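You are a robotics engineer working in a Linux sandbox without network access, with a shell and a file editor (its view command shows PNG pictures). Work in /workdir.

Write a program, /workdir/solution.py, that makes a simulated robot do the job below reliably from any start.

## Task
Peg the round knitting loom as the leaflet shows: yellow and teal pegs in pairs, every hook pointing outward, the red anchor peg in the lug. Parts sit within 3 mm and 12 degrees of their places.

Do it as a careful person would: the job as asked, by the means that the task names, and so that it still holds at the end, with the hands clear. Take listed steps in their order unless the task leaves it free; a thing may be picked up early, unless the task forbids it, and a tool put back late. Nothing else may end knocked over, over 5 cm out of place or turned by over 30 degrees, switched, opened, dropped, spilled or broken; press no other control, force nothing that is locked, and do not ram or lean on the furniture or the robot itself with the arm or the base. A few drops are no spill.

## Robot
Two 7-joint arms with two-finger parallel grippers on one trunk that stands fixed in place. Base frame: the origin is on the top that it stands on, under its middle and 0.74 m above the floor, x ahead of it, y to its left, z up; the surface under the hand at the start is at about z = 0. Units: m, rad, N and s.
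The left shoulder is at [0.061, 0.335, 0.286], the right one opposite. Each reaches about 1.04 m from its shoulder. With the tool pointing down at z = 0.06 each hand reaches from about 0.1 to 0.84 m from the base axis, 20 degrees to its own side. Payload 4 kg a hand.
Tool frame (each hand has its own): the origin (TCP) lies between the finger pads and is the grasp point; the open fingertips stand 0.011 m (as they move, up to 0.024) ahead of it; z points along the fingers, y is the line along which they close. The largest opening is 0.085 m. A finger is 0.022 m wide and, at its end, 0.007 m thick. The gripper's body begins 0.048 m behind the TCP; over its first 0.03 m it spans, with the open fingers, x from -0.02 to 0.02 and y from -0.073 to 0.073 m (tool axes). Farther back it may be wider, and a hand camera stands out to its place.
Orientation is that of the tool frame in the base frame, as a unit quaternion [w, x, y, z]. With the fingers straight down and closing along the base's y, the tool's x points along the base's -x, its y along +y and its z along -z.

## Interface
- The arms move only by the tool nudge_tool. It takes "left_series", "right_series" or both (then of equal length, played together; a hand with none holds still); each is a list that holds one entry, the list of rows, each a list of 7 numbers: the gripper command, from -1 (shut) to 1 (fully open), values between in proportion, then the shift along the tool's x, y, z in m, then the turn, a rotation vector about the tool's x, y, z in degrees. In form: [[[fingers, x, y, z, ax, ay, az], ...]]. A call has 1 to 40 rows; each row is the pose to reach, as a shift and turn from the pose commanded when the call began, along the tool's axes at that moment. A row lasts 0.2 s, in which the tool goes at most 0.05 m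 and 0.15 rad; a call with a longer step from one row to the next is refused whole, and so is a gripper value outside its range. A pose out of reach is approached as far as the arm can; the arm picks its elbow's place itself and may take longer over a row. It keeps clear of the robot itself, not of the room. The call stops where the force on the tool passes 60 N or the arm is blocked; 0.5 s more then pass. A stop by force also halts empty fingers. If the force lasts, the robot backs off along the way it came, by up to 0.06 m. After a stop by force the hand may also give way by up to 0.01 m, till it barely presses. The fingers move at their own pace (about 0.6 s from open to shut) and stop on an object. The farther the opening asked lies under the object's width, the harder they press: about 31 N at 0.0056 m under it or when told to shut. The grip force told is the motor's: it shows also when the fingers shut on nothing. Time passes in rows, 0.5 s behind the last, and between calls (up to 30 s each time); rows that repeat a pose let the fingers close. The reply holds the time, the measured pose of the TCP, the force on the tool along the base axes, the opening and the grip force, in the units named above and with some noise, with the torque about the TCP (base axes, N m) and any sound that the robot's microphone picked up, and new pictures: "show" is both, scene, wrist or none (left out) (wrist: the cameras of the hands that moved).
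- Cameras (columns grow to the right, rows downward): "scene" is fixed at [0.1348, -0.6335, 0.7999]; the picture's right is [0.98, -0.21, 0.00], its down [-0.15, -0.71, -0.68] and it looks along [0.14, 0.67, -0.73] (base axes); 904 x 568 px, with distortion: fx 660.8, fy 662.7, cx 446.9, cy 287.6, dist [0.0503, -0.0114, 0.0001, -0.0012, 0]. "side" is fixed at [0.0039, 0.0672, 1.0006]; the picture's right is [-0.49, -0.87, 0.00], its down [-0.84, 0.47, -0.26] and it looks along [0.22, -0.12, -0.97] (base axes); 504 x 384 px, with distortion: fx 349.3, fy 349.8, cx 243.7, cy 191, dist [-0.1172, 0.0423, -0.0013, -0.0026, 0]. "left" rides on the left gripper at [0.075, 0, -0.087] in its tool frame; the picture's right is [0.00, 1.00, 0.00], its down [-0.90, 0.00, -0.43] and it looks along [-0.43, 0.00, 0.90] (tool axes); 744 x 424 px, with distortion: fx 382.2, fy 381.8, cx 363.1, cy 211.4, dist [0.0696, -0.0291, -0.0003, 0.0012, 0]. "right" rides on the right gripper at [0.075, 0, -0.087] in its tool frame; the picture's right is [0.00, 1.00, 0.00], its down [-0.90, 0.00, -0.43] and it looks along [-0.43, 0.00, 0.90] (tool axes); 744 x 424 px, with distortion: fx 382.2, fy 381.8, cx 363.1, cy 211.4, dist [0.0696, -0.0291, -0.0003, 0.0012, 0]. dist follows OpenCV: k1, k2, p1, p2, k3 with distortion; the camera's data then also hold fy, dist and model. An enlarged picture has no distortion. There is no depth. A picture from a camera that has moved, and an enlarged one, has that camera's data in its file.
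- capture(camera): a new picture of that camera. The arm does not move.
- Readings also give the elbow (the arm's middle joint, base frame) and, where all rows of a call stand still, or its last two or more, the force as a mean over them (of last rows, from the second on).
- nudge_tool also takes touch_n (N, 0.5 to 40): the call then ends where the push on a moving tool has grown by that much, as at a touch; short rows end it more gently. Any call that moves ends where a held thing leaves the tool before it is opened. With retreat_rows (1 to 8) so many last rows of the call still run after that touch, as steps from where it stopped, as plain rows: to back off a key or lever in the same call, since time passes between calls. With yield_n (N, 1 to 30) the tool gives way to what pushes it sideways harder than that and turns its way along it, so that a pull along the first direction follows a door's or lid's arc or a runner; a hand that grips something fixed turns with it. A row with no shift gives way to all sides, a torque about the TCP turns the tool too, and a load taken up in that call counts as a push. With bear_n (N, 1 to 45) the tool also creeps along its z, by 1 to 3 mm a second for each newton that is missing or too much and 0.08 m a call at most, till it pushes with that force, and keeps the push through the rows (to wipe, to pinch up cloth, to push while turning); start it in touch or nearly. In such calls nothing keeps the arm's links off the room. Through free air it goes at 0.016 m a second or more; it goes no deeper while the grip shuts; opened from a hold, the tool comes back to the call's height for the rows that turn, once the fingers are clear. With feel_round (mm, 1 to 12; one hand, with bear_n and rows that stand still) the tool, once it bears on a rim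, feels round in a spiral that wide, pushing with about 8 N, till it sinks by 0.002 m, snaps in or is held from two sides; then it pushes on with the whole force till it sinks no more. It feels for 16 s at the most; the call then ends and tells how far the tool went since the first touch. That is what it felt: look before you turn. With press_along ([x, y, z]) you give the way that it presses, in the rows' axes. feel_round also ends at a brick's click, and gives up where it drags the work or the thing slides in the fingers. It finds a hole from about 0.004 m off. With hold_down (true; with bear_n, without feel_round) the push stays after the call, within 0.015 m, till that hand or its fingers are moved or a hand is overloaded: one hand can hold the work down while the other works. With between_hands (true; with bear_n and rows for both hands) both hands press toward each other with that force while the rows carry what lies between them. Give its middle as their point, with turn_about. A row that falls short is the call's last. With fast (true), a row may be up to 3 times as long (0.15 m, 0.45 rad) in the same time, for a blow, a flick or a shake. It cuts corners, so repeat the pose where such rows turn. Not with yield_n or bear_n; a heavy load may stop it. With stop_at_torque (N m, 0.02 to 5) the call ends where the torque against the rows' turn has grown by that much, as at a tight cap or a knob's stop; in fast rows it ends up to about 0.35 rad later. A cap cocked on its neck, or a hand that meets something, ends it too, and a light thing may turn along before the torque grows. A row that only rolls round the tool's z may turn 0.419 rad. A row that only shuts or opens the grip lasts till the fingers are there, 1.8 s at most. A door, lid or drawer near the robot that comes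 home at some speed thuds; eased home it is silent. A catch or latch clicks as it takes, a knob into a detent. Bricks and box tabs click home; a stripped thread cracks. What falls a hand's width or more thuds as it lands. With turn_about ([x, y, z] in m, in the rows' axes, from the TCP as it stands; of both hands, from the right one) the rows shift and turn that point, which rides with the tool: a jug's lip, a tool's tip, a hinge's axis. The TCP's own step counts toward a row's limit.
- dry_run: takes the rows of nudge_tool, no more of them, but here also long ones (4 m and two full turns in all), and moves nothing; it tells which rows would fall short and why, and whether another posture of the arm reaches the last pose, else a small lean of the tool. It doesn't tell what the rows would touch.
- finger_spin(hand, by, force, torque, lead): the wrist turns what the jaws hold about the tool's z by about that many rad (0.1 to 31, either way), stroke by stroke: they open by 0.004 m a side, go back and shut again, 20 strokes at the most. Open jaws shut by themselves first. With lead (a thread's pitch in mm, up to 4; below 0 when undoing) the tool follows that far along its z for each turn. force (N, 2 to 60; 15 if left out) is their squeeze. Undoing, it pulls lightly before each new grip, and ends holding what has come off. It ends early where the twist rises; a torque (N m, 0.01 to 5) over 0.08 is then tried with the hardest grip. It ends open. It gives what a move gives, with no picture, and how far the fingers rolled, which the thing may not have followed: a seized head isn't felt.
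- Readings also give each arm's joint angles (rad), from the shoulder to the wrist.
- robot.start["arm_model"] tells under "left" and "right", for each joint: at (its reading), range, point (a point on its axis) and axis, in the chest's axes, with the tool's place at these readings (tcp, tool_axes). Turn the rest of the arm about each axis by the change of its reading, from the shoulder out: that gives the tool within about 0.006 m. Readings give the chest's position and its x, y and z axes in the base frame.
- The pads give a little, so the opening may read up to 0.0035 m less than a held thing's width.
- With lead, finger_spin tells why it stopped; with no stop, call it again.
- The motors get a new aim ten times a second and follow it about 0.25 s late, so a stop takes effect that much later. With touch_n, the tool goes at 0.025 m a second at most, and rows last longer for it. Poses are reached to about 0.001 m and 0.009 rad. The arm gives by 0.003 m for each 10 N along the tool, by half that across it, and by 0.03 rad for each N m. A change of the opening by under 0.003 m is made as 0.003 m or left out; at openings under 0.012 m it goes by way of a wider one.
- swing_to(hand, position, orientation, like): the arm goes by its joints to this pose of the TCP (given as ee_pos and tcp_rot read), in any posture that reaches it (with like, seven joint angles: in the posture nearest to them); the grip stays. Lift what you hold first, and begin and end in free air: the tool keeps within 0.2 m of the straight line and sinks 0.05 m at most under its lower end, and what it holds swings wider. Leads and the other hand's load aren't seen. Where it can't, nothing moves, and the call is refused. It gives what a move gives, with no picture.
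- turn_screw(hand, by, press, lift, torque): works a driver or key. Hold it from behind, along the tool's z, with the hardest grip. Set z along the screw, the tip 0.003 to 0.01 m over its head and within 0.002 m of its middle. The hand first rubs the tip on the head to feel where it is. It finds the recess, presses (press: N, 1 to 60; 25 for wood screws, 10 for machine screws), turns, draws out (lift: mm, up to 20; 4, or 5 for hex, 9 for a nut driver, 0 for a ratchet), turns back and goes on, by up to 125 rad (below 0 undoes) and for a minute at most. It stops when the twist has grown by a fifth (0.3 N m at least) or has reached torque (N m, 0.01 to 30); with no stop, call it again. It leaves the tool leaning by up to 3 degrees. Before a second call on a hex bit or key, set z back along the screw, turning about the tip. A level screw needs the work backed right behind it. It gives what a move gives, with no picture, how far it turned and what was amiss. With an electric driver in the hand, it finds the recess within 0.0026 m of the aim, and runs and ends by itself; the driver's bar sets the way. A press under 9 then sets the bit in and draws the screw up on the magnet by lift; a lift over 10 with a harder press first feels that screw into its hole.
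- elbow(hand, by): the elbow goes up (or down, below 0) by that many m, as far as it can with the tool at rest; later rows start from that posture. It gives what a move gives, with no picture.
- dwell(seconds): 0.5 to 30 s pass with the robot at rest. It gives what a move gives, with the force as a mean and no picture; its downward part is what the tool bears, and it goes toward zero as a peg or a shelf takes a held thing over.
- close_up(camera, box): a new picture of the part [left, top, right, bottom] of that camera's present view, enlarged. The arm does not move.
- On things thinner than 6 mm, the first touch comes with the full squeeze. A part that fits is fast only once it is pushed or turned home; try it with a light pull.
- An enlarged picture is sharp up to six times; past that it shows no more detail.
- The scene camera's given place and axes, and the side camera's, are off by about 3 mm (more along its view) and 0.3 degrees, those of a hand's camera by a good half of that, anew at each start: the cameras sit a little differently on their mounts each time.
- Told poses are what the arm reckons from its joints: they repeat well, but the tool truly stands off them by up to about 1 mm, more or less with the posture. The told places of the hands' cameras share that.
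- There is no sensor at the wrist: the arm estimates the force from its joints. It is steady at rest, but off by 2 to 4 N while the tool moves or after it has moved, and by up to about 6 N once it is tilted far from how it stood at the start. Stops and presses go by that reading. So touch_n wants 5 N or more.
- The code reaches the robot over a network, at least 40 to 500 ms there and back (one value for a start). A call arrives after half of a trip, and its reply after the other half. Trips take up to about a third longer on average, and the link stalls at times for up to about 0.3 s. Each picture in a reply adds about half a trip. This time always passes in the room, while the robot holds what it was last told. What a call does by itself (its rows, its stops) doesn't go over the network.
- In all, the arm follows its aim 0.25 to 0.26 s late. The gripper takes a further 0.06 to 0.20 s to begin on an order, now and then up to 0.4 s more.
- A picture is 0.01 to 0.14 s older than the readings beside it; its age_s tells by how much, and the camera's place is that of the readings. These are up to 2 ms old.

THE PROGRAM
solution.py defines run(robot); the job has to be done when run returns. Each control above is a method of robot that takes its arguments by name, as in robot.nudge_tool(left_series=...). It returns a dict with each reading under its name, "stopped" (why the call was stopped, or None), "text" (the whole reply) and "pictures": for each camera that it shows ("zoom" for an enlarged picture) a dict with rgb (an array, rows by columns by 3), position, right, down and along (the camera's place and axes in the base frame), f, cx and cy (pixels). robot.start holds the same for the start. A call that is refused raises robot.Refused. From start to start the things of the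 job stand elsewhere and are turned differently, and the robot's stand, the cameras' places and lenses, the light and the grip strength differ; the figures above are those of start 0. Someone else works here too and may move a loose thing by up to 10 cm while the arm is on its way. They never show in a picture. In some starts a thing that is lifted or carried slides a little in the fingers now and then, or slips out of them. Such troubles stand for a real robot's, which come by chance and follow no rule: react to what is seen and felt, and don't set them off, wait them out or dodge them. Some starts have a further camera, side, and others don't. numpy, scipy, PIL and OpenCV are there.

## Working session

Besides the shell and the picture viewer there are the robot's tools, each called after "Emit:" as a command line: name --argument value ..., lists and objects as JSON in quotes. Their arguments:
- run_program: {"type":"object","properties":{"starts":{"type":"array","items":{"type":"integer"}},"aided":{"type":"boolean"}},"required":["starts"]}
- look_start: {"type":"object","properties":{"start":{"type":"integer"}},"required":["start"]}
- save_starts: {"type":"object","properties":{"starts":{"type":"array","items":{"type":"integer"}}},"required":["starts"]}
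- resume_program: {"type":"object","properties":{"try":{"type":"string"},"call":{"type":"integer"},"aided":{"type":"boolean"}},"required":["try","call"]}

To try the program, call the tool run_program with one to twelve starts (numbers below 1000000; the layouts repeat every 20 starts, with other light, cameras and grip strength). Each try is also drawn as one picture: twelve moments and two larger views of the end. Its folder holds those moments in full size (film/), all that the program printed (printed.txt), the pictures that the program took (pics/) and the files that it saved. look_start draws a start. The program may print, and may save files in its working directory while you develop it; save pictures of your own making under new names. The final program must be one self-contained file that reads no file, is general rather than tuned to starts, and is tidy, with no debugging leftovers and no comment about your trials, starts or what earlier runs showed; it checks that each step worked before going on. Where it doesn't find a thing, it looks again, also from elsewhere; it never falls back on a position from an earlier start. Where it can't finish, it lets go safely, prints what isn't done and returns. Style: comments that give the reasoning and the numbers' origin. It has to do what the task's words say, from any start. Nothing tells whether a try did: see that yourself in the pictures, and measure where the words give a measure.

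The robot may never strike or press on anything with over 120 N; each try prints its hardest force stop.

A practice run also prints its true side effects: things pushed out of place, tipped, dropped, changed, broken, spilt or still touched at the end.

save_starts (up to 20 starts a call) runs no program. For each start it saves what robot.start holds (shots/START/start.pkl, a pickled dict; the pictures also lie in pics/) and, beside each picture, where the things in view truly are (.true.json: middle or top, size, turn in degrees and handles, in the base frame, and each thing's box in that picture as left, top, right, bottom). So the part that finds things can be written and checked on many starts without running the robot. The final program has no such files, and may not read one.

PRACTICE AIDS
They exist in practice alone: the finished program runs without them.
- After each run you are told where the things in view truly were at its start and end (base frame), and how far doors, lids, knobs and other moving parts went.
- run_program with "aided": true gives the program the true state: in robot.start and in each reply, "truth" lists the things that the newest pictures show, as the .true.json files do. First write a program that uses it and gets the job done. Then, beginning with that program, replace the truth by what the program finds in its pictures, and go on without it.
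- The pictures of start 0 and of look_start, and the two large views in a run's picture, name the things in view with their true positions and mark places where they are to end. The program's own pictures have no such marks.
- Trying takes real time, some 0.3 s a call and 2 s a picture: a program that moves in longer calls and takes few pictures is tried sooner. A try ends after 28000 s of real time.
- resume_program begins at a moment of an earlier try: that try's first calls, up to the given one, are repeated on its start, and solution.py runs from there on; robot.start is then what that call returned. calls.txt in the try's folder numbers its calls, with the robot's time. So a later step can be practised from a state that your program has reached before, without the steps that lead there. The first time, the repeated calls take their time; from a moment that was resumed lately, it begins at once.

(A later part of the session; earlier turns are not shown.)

```bash
cd /workdir && cat src/c_hand.py
```

```text
# ---------------------------------------------------------------------------------------- the arms

OPEN, SHUT = 0.085, 0.0
# With the TCP this high, a carried peg's tip clears the tops of the seated pegs by 25 mm.
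TRAVEL_HEIGHT = 0.16


def raised(T, height=TRAVEL_HEIGHT):
    return shift(Z * max(height - T[2, 3], 0)) @ T


class Hand:
    """One arm with its gripper and its camera. `held` is a Peg whose pose is in the tool frame."""

    def __init__(self, robot, name):
        self.robot, self.name, self.side = robot, name, {"left": 1, "right": -1}[name]
        self.reply = start = robot.start
        self.aim, self.opening, self.held = self.pose, OPEN, None
        self.mount, self.lens = MOUNT, start["pictures"][name]
        # Out beside the board and high up: clear of the other hand and of all that stands there.
        self.rest = shift([0.36, 0.42 * self.side, 0.28]) @ pointing_down(0, 0)

        model = start["arm_model"][name]
        chest = pose(np.array(start["chest axes"]).T, start["chest position"])
        self.zero, self.limits = np.array(model["at"]), np.array(model["range"])
        self.pivots = apply(chest, np.array(model["point"]))
        self.axes = np.array(model["axis"]) @ chest[:3, :3].T
        self.axes /= norm(self.axes, axis=1)[:, None]
        tool = chest @ pose(np.array(model["tool_axes"]).T, model["tcp"])
        self.tool = shift(tool[:3, 3]) @ turn(turn_of(tool))

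    @property
    def pose(self):
        rotation = Rotation.from_quat(np.roll(self.reply[self.name + "_tcp_rot"], -1))
        return pose(rotation.as_matrix(), self.reply[self.name + "_ee_pos"])

    @property
    def width(self):
        return self.reply[self.name + "_grip_width"]

    @property
    def grips(self):
        """Whether the shut fingers have something between them; a tenon reads over 4 mm."""
        return self.opening == SHUT and self.width > 4 * MM

    @property
    def parked(self):
        return np.allclose(self.aim, self.rest)

    def forward(self, joints):
        """The tool's pose at these joint angles, and the joints' pivots and axes."""
        T, pivots, axes = np.eye(4), [], []
        turns = Rotation.from_rotvec(self.axes * (joints - self.zero)[:, None]).as_matrix()
        for rotation, pivot, axis in zip(turns, self.pivots, self.axes):
            pivots.append(apply(T, pivot))
            axes.append(T[:3, :3] @ axis)
            T = T @ pose(rotation, pivot - rotation @ pivot)
        return T @ self.tool, np.array(pivots), np.array(axes)

    def joints(self, goal):
        """The joint angles for a tool pose with the elbow straight up, or None.

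        Joint 3 stays at zero for that, which keeps the elbow off the trunk and the other arm.
        """
        wrist = goal[:3, 3] - 0.31 * goal[:3, 2] - self.pivots[0]
        joints = np.array([np.radians(heading(wrist)) * self.axes[0, 2], 0.4, 0, 1.9, 0, 0.85, 0])
        T, _, axes = self.forward(joints)
        joints[6] = np.radians(heading((inv(T) @ goal)[:, 0])) * (axes[6] @ T[:3, 2])
        for _ in range(25):
            T, pivots, axes = self.forward(joints)
            error = np.r_[goal[:3, 3] - T[:3, 3], 0.3 * np.radians(turn_of(goal @ inv(T)))]
            if norm(error) < 2 * MM:
                return (joints + np.pi) % (2 * np.pi) - np.pi
            rate = np.vstack([np.cross(axes, T[:3, 3] - pivots).T, 0.3 * axes.T]) * [1, 1, 0, 1, 1, 1, 1]
            step = rate.T @ np.linalg.solve(rate @ rate.T + 1e-4 * np.eye(6), error)
            joints += step * min(1, 0.5 / np.abs(step).max())
        return None

    def strain(self, goal):
        """A cost that grows as a pose brings a joint near its limit, and is infinite out of reach."""
        joints = self.joints(goal)
        if joints is None:
            return np.inf
        margin = np.minimum(joints - self.limits[:, 0], self.limits[:, 1] - joints).min()
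        return np.exp(-margin / 0.08) if margin > 0.03 else np.inf

    def call(self, control, goal, give, **arguments):
        """Send a move. It has failed if it was stopped, or ended more than `give` off its goal."""
        try:
            self.reply = control(**arguments)
        except self.robot.Refused as refusal:
            raise Setback(f"the {self.name} arm refused a move: {refusal}")
        miss = inv(goal) @ self.pose
        if self.reply["stopped"] or norm(miss[:3, 3]) > give or norm(turn_of(miss)) > 4:
            # The robot's next rows then count from where the tool is, not from the goal.
            self.aim = self.pose
            raise Setback(self.reply["stopped"] or f"the {self.name} arm fell short of a pose")
        self.aim = goal

    def move(self, *goals, opening=None, step=0.03, give=4 * MM, **options):
        """Go straight from goal to goal, by at most `step` and 8 degrees a row, and settle."""
        self.opening = self.opening if opening is None else opening
        rows, here = [], self.aim
        for goal in goals:
            way, spin = goal[:3, 3] - here[:3, 3], turn_of(inv(here) @ goal)
            count = int(max(norm(way) / step, norm(spin) / 8)) + 1
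            rows += [shift(way * k / count) @ here @ turn(spin * k / count) for k in range(1, count + 1)]
            here = goal
        rows.append(here)
        # Twenty rows turn less than half a circle, so their rotation vectors don't wrap round.
        for first in range(0, len(rows), 20):
            part = rows[first:first + 20]
            series = [[2 * self.opening / OPEN - 1, *T[:3, 3].tolist(), *turn_of(T).tolist()]
                      for T in inv(self.aim) @ part]
            self.call(self.robot.nudge_tool, part[-1], give, **{self.name + "_series": [series]}, **options)

    def feel(self, *goals):
        """Go slowly, and end at a touch: 12 N, well over the force reading's error of 6 N."""
        with contextlib.suppress(Setback):
            self.move(*goals, step=0.01, touch_n=12)

    def set_fingers(self, opening):
        self.move(self.aim, opening=opening, give=15 * MM)

    def open_aloft(self, opening):
        """Set the fingers' opening, but only once they are up and clear of the pegs."""
        if self.opening != opening:
            if self.aim[2, 3] < TRAVEL_HEIGHT:
                self.move(raised(self.aim))
            self.set_fingers(opening)

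    def travel(self, goal):
        """Rise, cross over everything, and come down to the goal."""
        start, over = raised(self.aim), raised(goal)
        first, last = self.joints(start), self.joints(over)
        if last is None:
            raise Setback(f"the {self.name} arm can't reach a pose")
        if self.held and first is not None:
            # Rows keep a peg level on its way. Those that the joints would take stay in reach.
            height = min(start[2, 3], over[2, 3])
            between = [raised(self.forward(joints)[0], height) for joints in np.linspace(first, last, 6)[1:-1]]
            near = np.abs(first - last).max() < 0.3
            self.move(start, *([] if near else between), over, goal)
            return
        if start[2, 3] > self.aim[2, 3] + 5 * MM:
            self.move(start)
        self.call(self.robot.swing_to, over, 4 * MM, hand=self.name, position=over[:3, 3].tolist(),
                  orientation=np.roll(Rotation.from_matrix(over[:3, :3]).as_quat(), 1).tolist(),
                  like=last.tolist())
        if over[2, 3] > goal[2, 3]:
            self.move(goal)

    def park(self):
        if not self.parked:
            self.travel(self.rest)

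    def look(self, point, zoom):
        """A picture centred on a point, as far as the camera's field allows."""
        local = apply(inv(self.pose @ self.mount), point)
        middle = [self.lens["cx"], self.lens["cy"]] + self.lens["f"] * local[:2] / local[2]
        size = np.array(self.lens["rgb"].shape[1::-1])
        half = size / zoom / 2
        middle = np.clip(middle, half, size - half)
        reply = self.robot.close_up(camera=self.name, box=np.r_[middle - half, middle + half].tolist())
        self.reply = {**self.reply, **reply}
        return View(self, reply["pictures"]["zoom"])
```

```bash
cd /workdir && sed -n 1,400p src/d_job.py
```

```text
# ----------------------------------------------------------------------------------------- the job

# The fingers open 2.5 mm a side round a peg: more than the error of its measured place, and less
# than the 5 mm that they have between two neighbours on the ring.
SLACK = 5 * MM
# How far short of a grip the hand stops for its last look.
STAND_OFF = 35 * MM
# How far over its seat a peg is measured: its tip is then 8 mm over the socket.
HOVER = PegShape.TENON + 8 * MM
# Wide views as (x, y toward the hand's side, azimuth toward that side). The first two take in all
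# that the hand can reach in front of the robot; the others look behind things, from other sides.
STATIONS = [(0.24, 0.2, 0), (0.42, 0.2, 0), (0.32, 0.0, -60), (0.32, 0.35, 50), (0.32, 0.0, 40),
            (0.18, 0.1, -40), (0.32, 0.35, -60)]


def by_head(held):
    """Whether a held peg hangs from the fingers by its head, so that it can be set in a socket."""
    return held.pose[2, 2] < -0.5 and held.middle[2] > held.shape.length / 2 - 12 * MM


def span(shape, grip):
    """How wide a peg is where the pads pass it, on their way to this grip."""
    x, y, z = apply(inv(grip), shape.surface).T
    return 2 * np.abs(y[(np.abs(x) < 13 * MM) & (z < FINGERTIP + 2 * MM)]).max(initial=6 * MM)


def backed_off(tool, distance=STAND_OFF):
    return tool @ shift(-Z * distance)


def cheapest(options):
    """The option, of those given as (cost, option), that costs least; None if none is possible."""
    cost, option = min(options, key=lambda pair: pair[0], default=(np.inf, None))
    return option if cost < np.inf else None


class Job:
    def __init__(self, robot):
        self.hands = [Hand(robot, name) for name in ("left", "right")]
        self.ring, self.survey_due = None, True
        self.pegs = []                          # those whose place is known, but for a held one
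        self.last_seen = None                   # where a peg that went missing was before
        self.lost = dict.fromkeys(SHAPES, 0)    # how many a whole search did not turn up

    # ------------------------------------------------------------------------------ what is known

    def is_home(self, peg, index):
        """Whether a peg sits in this socket, a little better than the 3 mm and 12 degrees asked."""
        colour, socket = SOCKETS[index]
        off = inv(self.ring @ socket) @ peg.pose
        # The anchor is round, so only a loom peg has a way to point.
        angle = tilt(off) if peg.shape is ANCHOR_PEG else norm(turn_of(off))
        return peg.colour == colour and norm(off[:3, 3]) < 2.5 * MM and angle < 10

    def seated(self, peg):
        return any(self.is_home(peg, index) for index in range(len(SOCKETS)))

    def empty(self, colour):
        return [index for index, (wanted, _) in enumerate(SOCKETS)
                if wanted == colour and not any(self.is_home(peg, index) for peg in self.pegs)]

    def loose(self, colour):
        return [peg for peg in self.pegs if peg.colour == colour and not self.seated(peg)]

    def missing(self, colour):
        return len(self.empty(colour)) - len(self.loose(colour))

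    def forget(self, peg):
        self.pegs.remove(peg)
        self.last_seen = peg.middle

    def other(self, hand):
        return self.hands[hand is self.hands[0]]

    def obstacles(self, but=None):
        return np.vstack([apply(self.ring, FURNITURE)]
                         + [peg.surface for peg in self.pegs if peg is not but])

    def crowding(self, tool, opening, but=None):
        """A cost that grows as the hand nears something, and is infinite within half a mm."""
        lowest = min(apply(tool, corners(box))[:, 2].min() for box in hand_boxes(opening))
        points = self.obstacles(but)
        room = min(lowest, clearance(tool, opening, points[points[:, 2] > lowest - 10 * MM]))
        return np.exp(-room / MM) if room > 0.5 * MM else np.inf

    # ------------------------------------------------------------------------------------ looking

    def go(self, hand, goal):
        """Only one hand works over the board at a time."""
        self.other(hand).park()
        hand.travel(goal)

    def look_from(self, hand, target, azimuth, slant, distance, zoom):
        """A view of the target from this side and angle off plumb; None if out of reach."""
        tool = pointing_down(azimuth, slant - CAMERA_SLANT)
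        tool = shift(target - apply(tool @ MOUNT, Z * distance)) @ tool
        if hand.strain(tool) > 0.5 or (self.ring is not None and self.crowding(tool, OPEN) > 0.001):
            return None
        # Wide open, the fingers stand out of the picture's middle.
        hand.open_aloft(OPEN)
        self.go(hand, tool)
        return hand.look(target, zoom)

    def wide_views(self, stations):
        for hand, (x, y, azimuth) in stations:
            target = np.array([x, y * hand.side, MAT])
            view = self.look_from(hand, target, azimuth * hand.side, 15, 0.4, 1)
            if view:
                yield view

    def close_views(self, hand, target, azimuths, slant):
        """Views about 0.2 m high of a place, from those of these sides that the hand gets to."""
        views = (self.look_from(hand, target, azimuth * hand.side, slant, 0.25, 1.3)
                 for azimuth in azimuths)
        return [view for view in views if view]

    def survey(self):
        """Find the ring, set both cameras right by it, and find the pegs."""
        wide = []
        for stations in (STATIONS[:2], STATIONS[2:]):
            wide += self.wide_views(itertools.product(self.hands, stations))
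            if any(self.take_stock(middle) for middle in spot_ring(wide)[:2]):
                self.survey_due = False
                self.search("red", wide)
                return
        raise Setback("the ring was not found")

    def take_stock(self, middle):
        """Measure the ring and the racks' pegs from close by. Returns False if no ring is there."""
        rings, views = [], []
        for hand in self.hands[::-1]:
            rings.append(self.calibrate(hand, middle))
            if rings[-1] is None:
                return False
            # A hook's way shows best from its side, so the racks are seen across.
            racks = apply(rings[-1], np.array([-35, 220 * hand.side, 15]) * MM)
            views += self.close_views(hand, racks, (60, -60), 25)
        ring = shift((rings[1] - rings[0])[:3, 3] / 2) @ rings[0]
        # If the ring was moved since an earlier survey, the pegs that are home went with it.
        self.pegs = [Peg(peg.colour, ring @ inv(self.ring) @ peg.pose, sunk=True)
                     for peg in self.pegs if self.seated(peg)]
        self.ring = ring
        for colour in ("yellow", "teal"):
            self.pegs += spot_racked(views, colour, ring)[:self.missing(colour)]
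        return True

    def calibrate(self, hand, middle):
        """Correct a camera's place on its hand, and return the ring's pose; None if it isn't seen.

        A camera that sits off its told place sees the ring off by as much, and that error turns
        with the hand while the ring stays. The ring's known height, weighted tenfold, does the rest.
        """
        views = self.close_views(hand, middle, (-70, 0, 70), 15)
        rings = measure_ring(views, middle, self.pegs) if len(views) > 1 else None
        if rings is None:
            return None
        terms = np.vstack([np.c_[np.eye(3), -view.camera[:3, :3]] for view in views]
                          + [np.r_[10 * Z, 0, 0, 0]])
        seen = np.concatenate([ring[:3, 3] for ring in rings] + [[10 * RING_TOP]])
        answer = np.linalg.lstsq(terms, seen, rcond=None)[0]
        if np.abs(terms @ answer - seen).max() > 2 * MM:
            return None
        hand.mount = hand.mount @ shift(answer[3:])
        return upright(answer[:3], heading(sum(ring[:, 0] for ring in rings)))

    def look_round(self):
        """Wide views of all the board, beginning where a peg was last seen."""
        stations = list(itertools.product(self.hands, STATIONS))
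        if self.last_seen is not None:
            x, y, _ = self.last_seen
            stations.sort(key=lambda station: station[0].side * y < 0)
            hand = stations[0][0]
            stations.insert(0, (hand, (x, y * hand.side, 0)))
        return self.wide_views(stations)

    def search(self, colour, views):
        """Follow up this colour's patches in the views until one proves to be a peg."""
        tried = []
        for view in views:
            for guess in spot_strays(view, colour, self.ring, self.pegs)[:3]:
                # A place gets a second chance, with the other hand, before it counts as no peg.
                before = sum(norm(guess - place) < 0.03 for place in tried)
                if before < 2:
                    tried.append(guess)
                    peg = self.examine(colour, guess, self.hands[int(guess[1] < 0) ^ before])
                    if peg:
                        self.pegs.append(peg)
                        return True
        return False

    def examine(self, colour, guess, hand):
        """Measure a peg from three sides, steeply enough to see past the ring and the racks."""
        ahead, views = heading(guess - hand.pivots[0]), []
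        for side in (-75, 0, 75, 40, -40):
            view = len(views) < 3 and self.look_from(hand, guess, ahead + side, 35, 0.27, 2)
            if view:
                views.append(view)
        return measure_stray(views, colour, guess, self.ring, self.pegs) if len(views) > 1 else None

    # ----------------------------------------------------------------------------------- planning

    def seats(self, sockets):
        """The poses of a peg that is home in these sockets. The anchor fits either way round."""
        return [self.ring @ SOCKETS[index][1] @ turn(Z * yaw) for index in sockets
                for yaw in ((0, 180) if SOCKETS[index][0] == "red" else (0,))]

    def rack_seats(self):
        """The poses of a peg in the racks' free sockets."""
        seats = [self.ring @ socket @ turn(Z * yaw) for socket in RACK_SOCKETS for yaw in (0, 180)]
        return [seat for seat in seats if all(
            norm(peg.surface[:, :2] - seat[:2, 3], axis=1).min() > 12 * MM for peg in self.pegs)]

    def seat_cost(self, hand, seat, grip, opening, but=None):
        tool = seat @ grip
        cost = hand.strain(tool)
        if cost < np.inf:
            cost += hand.strain(raised(tool)) + self.crowding(tool, opening, but)
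        return cost

    def pick_cost(self, hand, peg, grip):
        tool, opening = peg.pose @ grip, span(peg.shape, grip) + SLACK
        # A tool more than 45 degrees off plumb would bring the forearm down among the things.
        cost = self.crowding(tool, opening, peg) if tool[2, 2] < -0.7 else np.inf
        if cost < np.inf:
            cost += hand.strain(tool) + hand.strain(raised(backed_off(tool)))
        if cost < np.inf:
            cost += max(self.crowding(backed_off(tool, part * STAND_OFF), opening, peg)
                        for part in (0.5, 1))
        # Reaching across in front of the other arm is allowed, but not liked.
        return cost + ramp(-hand.side * tool[1, 3], 0.05, 0.25)

    def plan_standing(self, pegs):
        """(hand, peg, grip, seats) for one of these standing pegs of one colour; or None.

        All of them are matched to the sockets at once, since the sockets that are hard for one
        arm have to be left to the pegs on the other side.
        """
        shape, sockets = pegs[0].shape, self.empty(pegs[0].colour)
        grips = head_grips(shape)
        # The first three grips nearly always do, and are quick to try.
        for count in (3, len(grips)):
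            ways = list(itertools.product(self.hands, grips[:count]))
            picks = np.array([[self.pick_cost(hand, peg, grip) + dislike
                               for hand, (dislike, grip) in ways] for peg in pegs])
            seats = np.array([[min(self.seat_cost(hand, seat, grip, shape.width + SLACK, pegs[0])
                                   for seat in self.seats([index]))
                               for hand, (_, grip) in ways] for index in sockets])
            costs, plans = picks[:, None] + seats, []
            for i, j in zip(*linear_sum_assignment(np.minimum(costs.min(2), 100))):
                if costs[i, j].min() < np.inf:
                    hand, (_, grip) = ways[costs[i, j].argmin()]
                    plans.append((hand, pegs[i], grip, self.seats([sockets[j]])))
            if plans:
                # The hand that is out goes on, to spare a change of arms.
                return min(plans, key=lambda plan: plan[0].parked)
        return None

    def plan_lying(self, peg):
        """(hand, peg, grip, no seats) for a fallen peg; or None.

        A grip that the other hand can take the peg from is best. Failing that any will do, and
        the peg is laid down again where there is more room.
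        """
        options = [(self.pick_cost(hand, peg, grip) + dislike, (hand, peg, grip, []))
                   for dislike, grip in lying_grips(peg) for hand in self.hands]
        for cost, (hand, _, grip, _) in sorted(options, key=lambda option: option[0])[:12]:
            if cost < np.inf and self.plan_hand_over(hand, Peg(peg.colour, inv(grip)), peg):
                return hand, peg, grip, []
        return cheapest(options)

    def plan_hand_over(self, giver, held, but=None):
        """The giver's pose and the taker's grip for passing a peg on head first; or None."""
        taker, opening = self.other(giver), held.shape.width + SLACK
        body = np.vstack([np.mgrid[tuple(slice(low, high, 10j) for low, high in box.T)]
                          .reshape(3, -1).T for box in hand_boxes(span(held.shape, inv(held.pose)))])
        # The peg is held out in front of the robot, its head slanting up toward the taker.
        shown = [shift([0.36, 0, 0.24]) @ turn(Z * azimuth * taker.side) @ turn(Y * slope)
                 @ inv(frame(held.pose[:3, 2], Z)) @ shift(-held.middle)
                 for azimuth in (90, 60, 120, 30) for slope in (45, 30, 60)]
        shown = [(giver.strain(tool) + self.crowding(tool, OPEN), tool) for tool in shown]
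        options = []
        for dislike, grip in head_grips(held.shape):
            taking = held.pose @ grip
            room = min(clearance(backed_off(taking, distance), opening, body)
                       for distance in (0, 0.02, 0.05))
            if room > 2 * MM:
                cost = dislike + np.exp(-room / (3 * MM)) + min(
                    self.seat_cost(taker, seat, grip, opening, but)
                    for seat in self.seats(self.empty(held.colour)))
                options += [(cost + strain + taker.strain(tool @ taking)
                             + taker.strain(tool @ backed_off(taking, 0.1)), (tool, grip))
                            for strain, tool in shown if cost + strain < np.inf]
        return cheapest(options)

    # ------------------------------------------------------------------------------------- acting

    def take(self, hand, peg, grip):
        """From the stand-off, go in and shut the fingers on a peg."""
        goal, opening = peg.pose @ grip, hand.opening
        hand.feel(backed_off(goal, STAND_OFF - 5 * MM), goal)
        reached = hand.pose
        # Fingertips that meet the mat beside a lying peg are as deep as they need be.
        if norm(reached[:3, 3] - goal[:3, 3]) > 2.5 * MM:
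            raise Setback(f"the fingers met something on their way to a {peg.colour} peg")
        hand.set_fingers(SHUT)
        if not hand.grips:
            hand.set_fingers(opening)
            raise Setback(f"the fingers shut on no {peg.colour} peg")
        hand.held = Peg(peg.colour, inv(reached) @ peg.pose)

    def pick(self, hand, peg, grip):
        """Look at a peg once more from close by, since it may have been moved, and lift it."""
        expected = peg.pose
        hand.open_aloft(span(peg.shape, grip) + SLACK)
        self.go(hand, backed_off(expected @ grip))
        if remeasure([hand.look(peg.middle, 2.2)], peg) < 0.55:
            self.forget(peg)
            raise Setback(f"a {peg.colour} peg is not where it was seen")
        if norm(turn_of(inv(expected) @ peg.pose)) > 20:
            raise Setback(f"a {peg.colour} peg is turned otherwise than it seemed")
        self.forget(peg)
        if not peg.sunk:
            # A loose peg's roll about its axis is the least sure, and the grip need not follow it.
            grip = turn(Z * turn_of(inv(peg.pose) @ expected)[2]) @ grip
        self.take(hand, peg, grip)
        way = peg.pose[:3, 2] if peg.sunk else -hand.aim[:3, 2]
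        hand.move(shift(way * 20 * MM) @ hand.aim, step=0.007)

    def see_held(self, hand, looker=None, sunk=False):
        """Measure the peg in a hand, by default with that hand's own camera. Returns the view."""
        # The head is the nearer end and fills more of the picture, so the middle lies toward it.
        middle = apply(hand.pose @ hand.held.pose, Z * (hand.held.shape.length - 30 * MM))
        view = (looker or hand).look(middle, 1.8)
        T, support = measure_held(view, hand, sunk)
        if support < 0.55 or not hand.grips:
            raise Setback(f"the {hand.held.colour} peg can't be made out in the fingers")
        hand.held.pose = T
        return view

    def see_seat(self, view, seat, peg):
        """A seat as a view of the peg has it, so that the two share the arm's small errors."""
        if norm(seat[:3, 3] - self.ring[:3, 3]) > 0.12:
            return seat     # A rack's socket: the ring is out of the picture.
        mask = view.without(self.pegs + [peg])
        ring, support = fit([view], RING, self.ring, [1.5, 1.5, 0.7, 0.05, 0.05, 0.5], masks=[mask])
        self.survey_due = support < 0.55
        if self.survey_due:
            raise Setback("the ring is not where it was seen")
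        return ring @ inv(self.ring) @ seat

    def insert(self, hand, seats):
        """Set a peg that is held by its head in one of these seats. False if none suits the grip."""
        held = hand.held

        def check_room():
            """The peg may have turned in the fingers, and the hand has to turn as much."""
            if self.seat_cost(hand, seat, inv(held.pose), held.shape.width) == np.inf:
                raise Setback(f"the {held.colour} peg has shifted too far in the fingers")

        seat = cheapest((self.seat_cost(hand, seat, inv(held.pose), held.shape.width + SLACK / 2),
                         seat) for seat in seats)
        if seat is None:
            return False
        self.go(hand, raised(seat @ inv(held.pose)))
        self.see_held(hand)
        # One view tells least how far off the tip is along its line of sight, so further tries
        # go a little nearer and farther. The chamfers take in about 2 mm.
        for nudge in (0, 0, 1.5, -1.5):
            check_room()
            hand.move(shift(Z * HOVER) @ seat @ inv(held.pose))
            view = self.see_held(hand)
            check_room()
            seen = self.see_seat(view, seat, Peg(held.colour, view.tool @ held.pose))
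            if self.push_home(hand, shift(view.tool[:3, 0] * [1, 1, 0] * nudge * MM) @ seen):
                self.let_go(hand, seat)
                return True
            hand.move(shift(Z * HOVER) @ hand.pose, step=0.008)
        raise Setback(f"the {held.colour} peg does not go into its socket")

    def push_home(self, hand, seat):
        """Lower the tenon into its socket, and tell whether it went in.

        The arm gives 3 mm for each 10 N, so a block shows as a lag behind the pose asked.
        """
        goal = seat @ inv(hand.held.pose)
        lag = hand.aim[:3, 3] - hand.pose[:3, 3]

        def lowered(height, step):
            hand.move(shift(Z * height + lag) @ goal, step=step, give=15 * MM)
            return hand.pose[2, 3] - goal[2, 3]

        lowered(PegShape.TENON + 4 * MM, 0.01)
        # Asked 6 mm into the socket, a tip that stands on the rim bears some 20 N and no more.
        # Asked 3 mm past its seat, a peg is pushed home with 10 N.
        if lowered(8 * MM, 0.002) > 11.5 * MM or lowered(-3 * MM, 0.003) > 3 * MM:
            return False
        hand.move(shift(Z * 2.5 * MM) @ hand.aim, give=15 * MM)
        # A peg that slid up in the fingers would feel the same, so it has to be seen down there.
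        self.see_held(hand, sunk=True)
        return (inv(seat) @ hand.pose @ hand.held.pose)[2, 3] < 5 * MM
```

```bash
cd /workdir && sed -n 400,600p src/d_job.py; echo ------; cat dev/build.sh; echo ------; cat dev/shim.py 2>/dev/null; echo ------; cat dev/hook_drop.py; echo -----; cat dev/tr.sh; echo -----; cat dev/off.py; echo ----; cat dev/sub.py; ls dev runs
```

```text
        return (inv(seat) @ hand.pose @ hand.held.pose)[2, 3] < 5 * MM

    def let_go(self, hand, seat):
        """Open, rise, and see how the peg sits."""
        peg = Peg(hand.held.colour, seat, sunk=True)
        self.release(hand, Z)
        view = hand.look(peg.middle, 2)
        seen = self.see_seat(view, seat, peg)
        T, support = fit([view], peg.shape, seen, [0.5, 0.5, 3, 1.5, 1.5, 4], peg.colour, sunk=True)
        if support < 0.55:
            raise Setback(f"the {peg.colour} peg does not stand in its socket")
        peg.pose = seat @ inv(seen) @ T
        self.pegs.append(peg)

    def release(self, hand, way):
        hand.held, self.last_seen = None, hand.pose[:3, 3]
        hand.set_fingers(hand.width + SLACK)
        hand.move(shift(way * STAND_OFF) @ hand.aim, step=0.012)

    def hand_over(self, giver):
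        """Pass a peg on to the other hand, which takes its head. False if there is no way to."""
        taker, held = self.other(giver), giver.held
        plan = self.plan_hand_over(giver, held)
        if plan is None:
            return False
        tool, grip = plan
        planned = tool @ held.pose @ grip
        self.go(giver, tool)
        taker.open_aloft(held.shape.width + SLACK)
        taker.travel(backed_off(planned, 0.1))
        try:
            # The giver's own camera sees little of a peg across its pads, so the taker measures.
            taker.move(backed_off(planned, STAND_OFF + 10 * MM))
            self.see_held(giver, taker)
            peg = Peg(held.colour, giver.pose @ held.pose)
            change = inv(planned) @ peg.pose @ grip
            if norm(change[:3, 3]) > 6 * MM or norm(turn_of(change)) > 15:
                raise Setback(f"the {held.colour} peg has shifted in the fingers")
            self.take(taker, peg, grip)
            self.release(giver, -giver.aim[:3, 2])
        finally:
            taker.move(backed_off(taker.aim, 0.05), backed_off(planned, 0.1))
        giver.park()
        self.see_held(taker)
        return True

    def lay_down(self, hand):
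        """Put a held peg down on free mat, standing or lying as it is held, for a fresh start."""
        held = hand.held
        axis = held.pose[:3, 2]
        level = inv(frame(axis, X)) if by_head(held) else frame(X, -Z) @ inv(frame(axis, Z))
        opening, points = hand.width + SLACK, self.obstacles()
        points = points[points[:, 2] > MAT + MM]
        underside = np.vstack([held.surface] + [corners(box) for box in hand_boxes(hand.width)])
        options = []
        # The mat is free along a strip between the ring and the leaflet.
        for y, yaw in itertools.product(np.arange(-0.3, 0.31, 0.05), (0, 90, 180, 270)):
            spot = apply(self.ring, np.array([0.135, y, MAT - RING_TOP]))
            tool = turn(Z * yaw) @ level
            base = np.r_[apply(tool, held.middle)[:2], apply(tool, underside)[:, 2].min()]
            tool = shift(spot - base) @ tool
            room = norm(points[:, :2] - spot[:2], axis=1).min()
            options.append((hand.strain(tool) + self.crowding(shift(Z * 3 * MM) @ tool, opening)
                            + 10 * np.exp(-room / 0.02) + norm(spot - hand.aim[:3, 3]), tool))
        tool = cheapest(options)
        if tool is None:
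            raise Setback(f"there is no room to put the {held.colour} peg down")
        self.go(hand, shift(Z * STAND_OFF) @ tool)
        # The last millimetre past the mat makes sure that the peg rests on it before it is let go.
        hand.feel(shift(-Z * MM) @ tool)
        self.release(hand, Z)

    def deliver(self, hand, seats):
        """Bring a held peg on its way. One that keeps failing is put away, to be taken afresh."""
        held = hand.held
        held.tries += 1
        if by_head(held):
            done = (held.tries <= 3 and self.insert(hand, seats)
                    or held.tries <= 5 and self.insert(hand, self.rack_seats()))
        else:
            done = held.tries <= 3 and self.hand_over(hand)
        if not done:
            self.lay_down(hand)

    # ------------------------------------------------------------------------------- the whole job

    def advance(self, colour):
        """Take up one more peg of this colour. Returns False if there is none that can be taken."""
        loose = self.loose(colour)
        standing = [peg for peg in loose if tilt(peg.pose) < 12]
        # A fallen peg comes first, as it may lie in the way of the others.
        plans = (self.plan_standing([peg]) or self.plan_lying(peg)
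                 for peg in loose if peg not in standing)
        plan = next(filter(None, plans), None) or (standing and self.plan_standing(standing))
        if not plan:
            return False
        hand, peg, grip, seats = plan
        self.pick(hand, peg, grip)
        self.deliver(hand, seats)
        return True

    def step(self):
        """Do the next thing that is to be done. Returns False if there is none."""
        for hand in self.hands:
            if hand.held:
                self.deliver(hand, self.seats(self.empty(hand.held.colour)))
                return True
        if self.survey_due:
            self.survey()
        # Every peg is found before another is moved, so that the hands keep clear of all of them.
        for colour in SHAPES:
            if self.missing(colour) > self.lost[colour]:
                if not self.search(colour, self.look_round()):
                    self.lost[colour] = self.missing(colour)
                return True
        return any(self.advance(colour) for colour in SHAPES if self.empty(colour))

    def regroup(self):
        """After a setback, get the hands straight up out of the things, and note what they hold."""
        for hand in self.hands:
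            where = hand.pose[:3, 3]
            if hand.held and not hand.grips:
                hand.held, self.last_seen = None, where
            try:
                if where[2] < TRAVEL_HEIGHT - 5 * MM:
                    hand.move(raised(hand.aim), step=0.02)
            except Setback as setback:
                print("While lifting the hand:", setback)

    def inspect(self):
        """Measure the ring's pegs from three sides, and forget any that isn't seen in its place."""
        hand = min(self.hands, key=lambda hand: hand.parked)
        views = self.close_views(hand, self.ring[:3, 3] + Z * 0.02, (70, 0, -70), 20)
        for peg in [peg for peg in self.pegs if self.seated(peg)]:
            others = [other for other in self.pegs if other is not peg]
            if remeasure(views, peg, [view.without(others) for view in views]) < 0.45:
                self.forget(peg)

    def work(self):
        """Do the leaflet's steps. After a setback the work goes on from what is then seen."""
        inspected = False
        # Thirteen pegs take thirteen steps, and each one that falls takes three or four more.
        for _ in range(70):
            try:
                if self.step():
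                    inspected = False
                elif inspected:
                    return
                else:
                    self.inspect()
                    inspected = True
            except Setback as setback:
                print("Setback:", setback)
                self.regroup()

    def finish(self):
        """Put down whatever is still held, take the hands away, and tell what isn't done."""
        for hand in self.hands:
            try:
                if hand.held:
                    self.lay_down(hand)
                hand.park()
            except Setback as setback:
                print("While clearing the hands:", setback)
        undone = [f"{len(self.empty(colour))} {colour}" for colour in SHAPES if self.empty(colour)]
        print(f"Not done: {', '.join(undone)} not set." if undone
              else "Done: all 13 pegs are seen in their sockets.")


def run(robot):
    job = Job(robot)
    try:
        job.work()
    finally:
        job.finish()
------
#!/bin/sh
cd /workdir; cat src/a_head.py src/b_vision.py src/c_hand.py src/d_job.py > dev/core.py
if [ "$1" = final ]; then cp dev/core.py solution.py; else cat dev/core.py dev/shim.py "$@" > solution.py; fi
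python3 -m py_compile solution.py && wc -l solution.py
------

# ======================= development shim (not part of the final program) =======================
import pickle, time, traceback, sys
LOG=[]; TRUTH=[]; _print=print; CFG={}
np.set_printoptions(precision=1,suppress=True,linewidth=200)
def note(*a):
    with open('notes.txt','a') as f: f.write(' '.join(map(str,a))+'\n')
NP=[0]
def print(*a):
    note('##',*a); NP[0]+=1
    if (NP[0]<9 and 'inject' not in str(a)) or 'one:' in str(a): _print(*[str(x)[:70] for x in a])
def _who():
    f=sys._getframe(2); n=[]
    while f and len(n)<3:
        if not f.f_code.co_name.startswith(('<','_','look_from','wide_views')): n.append(f.f_code.co_name)
        f=f.f_back
    return '/'.join(n[:2])
_look=Hand.look
def _look2(self,point,zoom):
    v=_look(self,point,zoom); p=self.reply['pictures']['zoom']; t=self.reply.get('truth')
    if t: TRUTH[:]=t
    v.index=len(LOG)
    LOG.append(dict(tag=_who(),hand=self.name,pic=dict(p,rgb=cv2.imencode('.png',p['rgb'])[1]),pose=self.pose,truth=t,width=self.width,mount=self.mount,point=point,
        other=(lambda o:(o.pose,o.width,o.held and (o.held.colour,o.held.pose.copy())))(JOB[0].other(self)),held=self.held and (self.held.colour,self.held.pose.copy()),ring=JOB[0].ring,pegs=[(q.colour,q.pose.copy(),q.sunk) for q in JOB[0].pegs],clock=self.reply['clock']))
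    return v
Hand.look=_look2
def _d(A,B): D=inv(A)@B; return np.r_[D[:3,3]*1e3,turn_of(D)]
def _truth(peg):
    c=apply(peg.pose,np.array([2.05*MM*(peg.shape is LOOM_PEG),0,peg.shape.length/2])); T=[t for t in TRUTH if 'peg' in t['name']]
    if not T: return ''
    t=min(T,key=lambda t:norm(t['centre']-c)); return 'truth-est %s tilt %d/%d yaw %d'%((t['centre']-c)*1e3,t['tilt'],tilt(peg.pose),(t['yaw']-heading(peg.pose[:,0]))%180-90)
def _wrap(name,after,owner=None):
    f=getattr(owner,name) if owner else globals()[name]
    def _w(*a,**k):
        t=time.process_time(); pre=[x.pose.copy() if isinstance(x,Peg) else None for x in a]; r=f(*a,**k); after(r,a,pre,time.process_time()-t); return r
    setattr(owner,name,_w) if owner else globals().__setitem__(name,_w)
_wrap('remeasure',lambda r,a,p,t: note('  #%d remeasure'%a[0][0].index,a[1].colour,'%.2f'%r,_d(p[1],a[1].pose),_truth(a[1])))
_mh=measure_held
def measure_held(v,h,sunk=False):
    r=_mh(v,h,sunk); note('  #%d held %.2f'%(v.index,r[1]),_d(h.held.pose,r[0]),'w %.1f'%(h.width*1e3),_truth(Peg(h.held.colour,h.pose@r[0]))); return r
_wrap('measure_stray',lambda r,a,p,t: note('  stray',a[2]*1e3,r and (r.middle*1e3,round(tilt(r.pose)),r.sunk),'%.1fs'%t))
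_wrap('see_seat',lambda r,a,p,t: note('  ring',_d(a[2],r)),Job)
_wrap('calibrate',lambda r,a,p,t: note('calib',a[1].name,r is not None and np.r_[r[:3,3]*1e3,heading(r[:,0])],_d(MOUNT,a[1].mount)[:3]),Job)
_wrap('survey',lambda r,a,p,t: note('survey',[(q.colour[0],*np.round((q.pose-a[0].ring)[:2,3]*1e3).astype(int).tolist(),round(heading(q.pose[:,0]))) for q in a[0].pegs]),Job)
def _plan(r,a,p,t): note('plan %.1fs'%t,r and (r[0].name,r[1].colour,r[1].middle*1e3,'grip',r[2][:3,3]*1e3,round(180-tilt(r[2])),round(heading(r[2][:,0])),'seat',[round(heading((inv(a[0].ring)@s)[:,3])) for s in r[3]]),'t=%d'%max(h.reply['clock'] for h in a[0].hands))
_wrap('plan_standing',_plan,Job); _wrap('plan_lying',_plan,Job)
_wrap('plan_hand_over',lambda r,a,p,t: note('  handover plan %.1fs'%t,r and (r[0][:3,2],r[1][:3,3]*1e3,round(180-tilt(r[1])),round(heading(r[1][:,0])))),Job)
_wrap('push_home',lambda r,a,p,t: note('  push',r,'lag',(a[1].pose-a[1].aim)[:3,3]*1e3) or (r or _print('blocked')),Job)
_wrap('let_go',lambda r,a,p,t: note('  seated',_d(a[2],a[0].pegs[-1].pose),_truth(a[0].pegs[-1])),Job)
_wrap('lay_down',lambda r,a,p,t: print('laid down'),Job)
_wrap('rack_seats',lambda r,a,p,t: print('to rack'),Job)
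JOB=[]
def run(robot):
    job=Job(robot); JOB[:]=[job]; t=time.process_time()
    NP[0]=0
    if 'hook' in globals(): hook(job,robot)
    try:
        try: job.work()
        finally: job.finish()
    except Exception: note(traceback.format_exc()); _print(traceback.format_exc()[-600:])
    finally: pickle.dump(LOG,open('log.pkl','wb')); note('cpu %.0f'%(time.process_time()-t))
------
def hook(job,robot,P=0.55):
    rng=np.random.default_rng(int(abs(robot.start['left_ee_pos'][0])*1e6)+SEED)
    call=Hand.call; dropped=[0]
    def call2(self,control,goal,give,**k):
        key=self.name+'_series'; f=sys._getframe(2)
        if self.held and key in k and f.f_code.co_name=='travel' and f.f_back.f_back.f_code.co_name=='insert' and len(k[key][0])>9 and dropped[0]<9 and not getattr(self.held,'safe',0):
            self.held.safe=1
            if rng.random()<(0.75 if self.held.colour=='red' else P):
                rows=k[key][0]; n=int(rng.integers(3,len(rows)+1)); rows=rows[:n]+[[0.0]+r[1:] for r in (rows+[rows[-1]]*3)[n:n+3]]
                self.reply=control(**{key:[rows]}); self.aim=self.pose; self.move(self.aim,opening=SHUT); dropped[0]+=1
                raise Setback('injected drop')
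        return call(self,control,goal,give,**k)
    Hand.call=call2
    w=job.work
    def work2(): w(); (job.step() and w())
    job.work=work2
SEED=0
-----
#!/bin/sh
# trouble lines of a run
grep -E "^##|False|stray|Error|plan.*90, " runs/$1/notes.txt | sed 's/array//g; s/[][(),]//g; s/  */ /g; s/Setback: //; s/; the commanded.*//; s/ False / /' | tr -d "'" | cut -c1-${2:-90} | tr '\n' '|' | sed 's/|##/\n##/g'; echo
-----
import sys,glob,pickle,time,types
sys.path.insert(0,'dev')
from sheet import load,sheet
for _f in ('a_head','b_vision'): exec(compile(open(f'src/{_f}.py').read(),_f,'exec'))
np.set_printoptions(precision=2,suppress=True,linewidth=200)
class FH:
    def __init__(s): s.mount=MOUNT.copy()
def mk(e,H,told=False):
    p=dict(e['pic']); h=H[e['hand']]
    if 'dist' in p:
        K=np.array([[p['f'],0,p['cx']],[0,p['fy'],p['cy']],[0,0,1]]); K2=K.copy(); K2[1,1]=p['f']
        p['rgb']=cv2.undistort(p['rgb'],K,p['dist'],None,K2)
    h.pose=pose(Rotation.from_matrix(np.c_[p['right'],p['down'],p['along']]).as_matrix(),p['position'])@inv(MOUNT) if told else e['pose']
    h.width=float(e['width']); return View(h,p)
def ringtruth(L): 
    r=[np.array(t['centre']) for e in L for t in e.get('truth') or [] if t['name']=='loom ring'][0]+[.014,0,0]; r[2]=.031; return r
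def img(v): return (v.rgb[:,:,::-1]*255).astype('u1').copy()
def draw(im,v,shape,T,sunk=False,col=(0,255,0)):
    for u,w in v.project(apply(T,shape.outline(v,T,sunk)[0])):
        if abs(u)<2000 and abs(w)<2000: cv2.circle(im,(int(u*16),int(w*16)),10,col,-1,cv2.LINE_AA,4)
    return im
RUNS=[r[5:] for r in sorted(glob.glob('runs/00[67]_*'))]
def calibrated(L):
    H={'left':FH(),'right':FH()}; r=ringtruth(L)
    for n,h in H.items():
        A=[];b=[]
        for e in L:
            if e['tag']=='ring' and e['hand']==n:
                v=mk(e,H); T,s=fit([v],RING,shift(r),[3,3,3,.05,.05,.3]); T,s=fit([v],RING,T,[1,1,2,.05,.05,.3])
                A.append(np.c_[np.eye(3),-v.camera[:3,:3]]); b.append(T[:3,3])
        A.append([[0,0,1,0,0,0]]); b.append([RING_TOP])
        x=np.linalg.lstsq(np.vstack(A),np.concatenate(b),rcond=None)[0]
        h.mount=h.mount@shift(x[3:]); h.ring=x[:3]
    return H,r
COL={'Y':'yellow','T':'teal','R':'red'}
def mv(e):
    h=FH(); h.mount=e['mount']; h.pose=e['pose']; h.width=float(e['width']); return View(h,e['pic'])
def weights(v,shape,T,colour,sunk,near=0.25):
    points,normals=shape.outline(v,T,sunk); uv=v.project(apply(T,points)); width=max(near*v.scale(T)*MM,.6)
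    o,s=v.edges(uv,normals,int(3*width)+1,colour,.6*(points[:,2:]>shape.length-.002)); s=(s*np.exp(-.5*(o/width)**2)).sum(1); return points,uv,ramp(s/(s+.2),0,.6)
def draww(im,v,shape,T,colour,sunk):
    _,uv,w=weights(v,shape,T,colour,sunk)
    for (u,x),k in zip(uv,w):
        if abs(u)<2000 and abs(x)<2000: cv2.circle(im,(int(u*16),int(x*16)),20,(0,int(255*k),int(255*(1-k))),-1,cv2.LINE_AA,4)
    return im
----
A='src/a_head.py'; V='src/b_vision.py'; H='src/c_hand.py'; J='src/d_job.py'
def sub(f,a,b):
    s=open(f).read(); assert s.count(a)==1,(f,s.count(a),a); open(f,'w').write(s.replace(a,b))
def between(f,a,b,new):
    s=open(f).read(); i=s.index(a); j=s.index(b,i) if b else len(s); open(f,'w').write(s[:i]+new+s[j:])
dev:
aided1.py
base.py
build.sh
chk.py
col.py
core.py
fit.py
fitpeg.py
fitring.py
hook_drop.py
motion.py
off.py
sheet.py
shim.py
show.py
sil.py
sub.py
t1.py
t10.py
t11.py
t12.py
t2.py
t3.py
t4.py
t5.py
t6.py
t7.py
t8.py
t9.py
tr.sh

runs:
002_start0
003_start0
004_start0
005_start0
006_start1
006_start6
007_start1
007_start2
007_start3
007_start4
007_start5
007_start7
007_start8
007_start9
008_start0
009_start0
010_start0
010_start1
010_start2
010_start3
011_start10
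011_start11
011_start4
011_start5
011_start6
011_start7
011_start8
011_start9
012_start12
012_start13
012_start14
```

```bash
cd /workdir && for r in 012_start12 012_start13 012_start14; do echo "=== $r"; sh dev/tr.sh $r 110; done; ls runs/012_start12; cat dev/sheet.py
```

```text
=== 012_start12
 stray 432. -30. 21. 434. -33.5 29.5 0 2.4s
## injected drop| stray 356. -238. 21. 348. -236.8 23.2 105 1.6s|plan 6.8s right yellow 348. -236.8 23.2 grip 19.4 1.6 22. 90 -21 seat t=131
## injected drop| stray 364. 238. 21. 354.3 237.3 16. 89 1.5s|plan 7.0s left yellow 354.3 237.3 16. grip 1.9 19.4 16. 90 56 seat t=232
## injected drop| stray 328. -162. 21. 316.5 -166.6 14.8 89 1.5s|plan 8.4s right yellow 316.5 -166.6 14.8 grip 1.4 -19.5 52. 90 -117 seat t=355
## laid down| stray 454. -328. 21. 445. -328.1 15.1 89 1.6s|plan 5.4s right yellow 445. -328.1 15.1 grip 1. -19.5 16. 90 -116 seat t=404
## injected drop| stray 288. 224. 21. 282.1 222.5 26.4 64 1.4s
## stopped in row 18 left hand: the held thing left the tool| stray 384. 110. 21. 377.4 117.3 16.2 88 1.8s|plan 8.0s left yellow 377.4 117.3 16.2 grip -10.8 16.3 16. 90 120 seat t=573
## injected drop| stray 202. -54. 21. 194.9 -56.5 14.2 106 1.5s|plan 5.1s left yellow 194.9 -56.5 14.2 grip 13.2 16.3 28. 90 -119 seat t=644
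## injected drop| stray 316. 0. 21. 319. -1. 27.2 111 1.6s|plan 5.6s left yellow 319. -1. 27.2 grip 18.8 5.3 28. 90 -11 seat t=727
## injected drop| stray 342. -16. 21. 335. -9.9 14.3 102 1.2s
## injected drop| stray 376. 212. 21. 378.2 203.5 16.3 88 1.6s|plan 6.5s left teal 378.2 203.5 16.3 grip -9.5 -17.1 16. 90 -149 seat t=891
## stopped in row 4 left hand: the arm was blocked upper arm on something outside
## injected drop| stray 286. -242. 21. 281.3 -239.2 24. 62 1.5s
## Not done: 1 yellow not set.|
=== 012_start13
 stray 380. -16. 21. 380.3 -5.7 30. 0 2.3s
## injected drop| stray 250. -152. 21. 270.8 -152.9 15.2 87 1.6s|plan 8.6s right yellow 270.8 -152.9 15.2 grip -10.8 -16.2 52. 90 57 seat t=140
## stopped in row 7 right hand: the held thing left the tool| stray 284. -156. 21. 260.6 -146.2 16.5 81 1.5s|plan 7.7s left yellow 260.6 -146.2 16.5 grip -21. -0.4 16. 90 -6 seat t=189
## injected drop| stray 270. -132. 21. 247.2 -135. 14.5 87 1.4s
## laid down| stray 420. -332. 21. 395.1 -330.7 15.1 88 1.4s|plan 5.0s right yellow 395.1 -330.7 15.1 grip 21. -0.1 16. 90 -28 seat t=383
## injected drop| stray 256. -32. 21. 265.7 -13.1 15.3 88 1.5s|plan 8.3s left yellow 265.7 -13.1 15.3 grip 16.6 -10.3 28. 90 -39 seat t=460
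## injected drop| stray 294. 100. 21. 288.7 104.1 15.3 88 1.8s|plan 8.0s left yellow 288.7 104.1 15.3 grip -11.8 17.4 22. 90 66 seat t=622
## injected drop| stray 232. 96. 21. 217.6 81.7 15.6 88 1.5s|plan 7.2s left yellow 217.6 81.7 15.6 grip -10.6 -16.3 16. 90 111 seat t=733
## injected drop| stray 272. -138. 21. 276.9 -131.1 15. 90 1.4s|plan 7.0s right teal 276.9 -131.1 15. grip 1.2 -19.5 28. 90 107 seat t=839
## injected drop| stray 236. 68. 21. 226. 67.3 14.5 88 1.4s
## injected drop| stray 262. 60. 21. 221. 76.8 15.4 87 1.0s
## injected drop| stray 292. -156. 21. 289.1 -157.6 15.4 89 1.7s|plan 7.8s right teal 289.1 -157.6 15.4 grip 16.6 -10.2 22. 90 -66 seat t=1077
## Not done: 2 teal not set.|
=== 012_start14
 stray 374. 94. 21. 372.1 105.9 29.5 0 2.3s
## injected drop| stray 206. 314. 21. 218.6 312.1 37.2 0 2.2s
## injected drop| stray 270. 84. 21. 266.8 85.3 14.9 89 1.6s|plan 8.2s left yellow 266.8 85.3 14.9 grip 2.6 20.8 16. 90 -111 seat t=211
## injected drop| stray 222. 74. 21. 225.7 72.9 29.3 119 1.3s|plan 5.0s left yellow 225.7 72.9 29.3 grip -0.3 -21. 16. 90 77 seat t=289
## injected drop| stray 222. -166. 21. 234.9 -163.1 27. 115 1.7s|plan 4.6s left yellow 234.9 -163.1 27. grip 2.1 -20.9 16. 90 100 seat t=414
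## injected drop| stray 320. -90. 21. 312.3 -69.5 24.9 59 1.5s
## injected drop| stray 390. 42. 21. 394.7 45.2 15.4 90 1.7s|plan 6.9s left yellow 394.7 45.2 15.4 grip 2.3 19.4 16. 90 -110 seat t=590
## injected drop| stray 226. 92. 21. 245.4 88.2 15.5 88 1.4s|plan 7.6s left yellow 245.4 88.2 15.5 grip 20.9 1.5 52. 90 -174 seat t=663
## the fingers met something on their way to a yellow peg| stray 252. 88. 21. 245.5 88. 15.3 88 1.5s|plan 7.8s left yellow 245.5 88. 15.3 grip 20.9 1.5 52. 90 -176 seat t=715
## the fingers met something on their way to a yellow peg| stray 256. 78. 21. 244.2 79.9 15.3 89 1.3s
## injected drop| stray 276. 200. 21. 285.7 202.9 14.9 89 1.4s|plan 7.4s left teal 285.7 202.9 14.9 grip 2.3 20.9 10. 90 55 seat t=844
## injected drop| stray 276. 44. 21. 264.1 43.6 15. 88 1.4s
## Not done: 1 yellow 1 teal 1 red not set.|
calls.txt
film
film.png
log.pkl
notes.txt
pics
printed.txt
solution.py
import pickle,cv2,numpy as np,sys,re,glob
def load(run):
    L=pickle.load(open(glob.glob('runs/'+run+'*')[0]+'/log.pkl','rb'))
    for e in L:
        if 'pic' in e: e['pic']['rgb']=cv2.imdecode(e['pic']['rgb'],1)
    return L
def sheet(ims,cols=3,w=620,name='pics/a.jpg'):
    ims=[cv2.resize(i,(w,int(w*424/744)),interpolation=cv2.INTER_AREA) for i in ims]
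    while len(ims)%cols: ims.append(ims[0]*0)
    cv2.imwrite(name,np.vstack([np.hstack(ims[i:i+cols]) for i in range(0,len(ims),cols)]),[1,92])
if __name__=='__main__':
    ims=[]
    for run in sys.argv[1].split(','):
        for i,e in enumerate(load(run)):
            if 'pic' in e and re.search(sys.argv[2],e['tag']+' #%d#'%i):
                im=e['pic']['rgb'][:,:,::-1].copy(); cv2.putText(im,f"{run} {i} {e['hand'][0]} {e['tag']}",(5,20),0,0.7,(0,0,255),2); ims.append(im)
    c=int(sys.argv[3]) if len(sys.argv)>3 else 3
    sheet(ims[:24],c,min(744,1800//c))
```

```bash
cd /workdir && grep -n -B12 -A8 "blocked" runs/012_start12/notes.txt | cut -c1-330; grep -n -i "block" runs/012_start12/calls.txt | cut -c1-400
```

```text
151-  #101 remeasure teal 0.99 [ 0.3 -0.  -0.   0.1 -0.1  1.7] truth-est [ 1. -0.  0.] tilt 0/0 yaw 0
152-## Setback: injected drop
153-  #103 remeasure teal 0.94 [ 0.  0. -0. -0. -0. -0.] truth-est [ 0.1 -0.3 -1.3] tilt 88/88 yaw 86
154-  stray [376. 212.  21.] (array([378.2, 203.5,  16.3]), 88, False) 1.6s
155-plan 0.1s None t=891
156-plan 7.5s None t=891
157-plan 0.5s None t=891
158-  handover plan 0.6s (array([-0.4, -0.8, -0.5]), array([ 0.,  0., 63.]), 25, 180)
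159-plan 6.5s ('left', 'teal', array([378.2, 203.5,  16.3]), 'grip', array([ -9.5, -17.1,  16. ]), 90, -149, 'seat', []) t=891
160-  #106 remeasure teal 0.98 [ 0.4  1.1 -0.2  1.  -0.2 -0.7] truth-est [ 0.1 -0.1 -0.6] tilt 88/87 yaw 85
161-  handover plan 0.6s (array([-0.4, -0.8, -0.5]), array([ 0.,  0., 63.]), 25, 180)
162-  #107 held 1.00 [-1.4  0.  -0.1 -1.1  0.9  1.2] w 12.1 truth-est [-0.8  0.   0.4] tilt 31/31 yaw 8
163:## Setback: stopped in row 4 (left hand): the arm was blocked (upper arm on something outside); the commanded pose is now the measured one
164-  #108 held 0.98 [ 0.3  1.4 -0.2  0.3 -0.4  2.1] w 13.1 truth-est [ 0.1  0.7 -0.3] tilt 1/0 yaw 0
165-  #109 held 0.99 [ 0.2  0.  -0.2  0.   0.2  0.3] w 13.1 truth-est [-0.2  0.6  1.2] tilt 0/0 yaw 0
166-  ring [-0.3  0.8 -0.1  0.  -0.   0.1]
167-  #110 held 1.00 [-0.3  0.   0.   0.1  0.2 -0.1] w 13.1 truth-est [0.  0.7 0.5] tilt 1/0 yaw 0
168-  push True lag [-1.  -0.3  0.1]
169-  ring [-0.4  0.8  0.4  0.  -0.   0. ]
170-  seated [ 0.2 -0.3 -0.5 -0.1  0.4 -0.5] truth-est [ 0.2 -0.9  0.5] tilt 0/0 yaw 0
171-plan 0.1s None t=963
```

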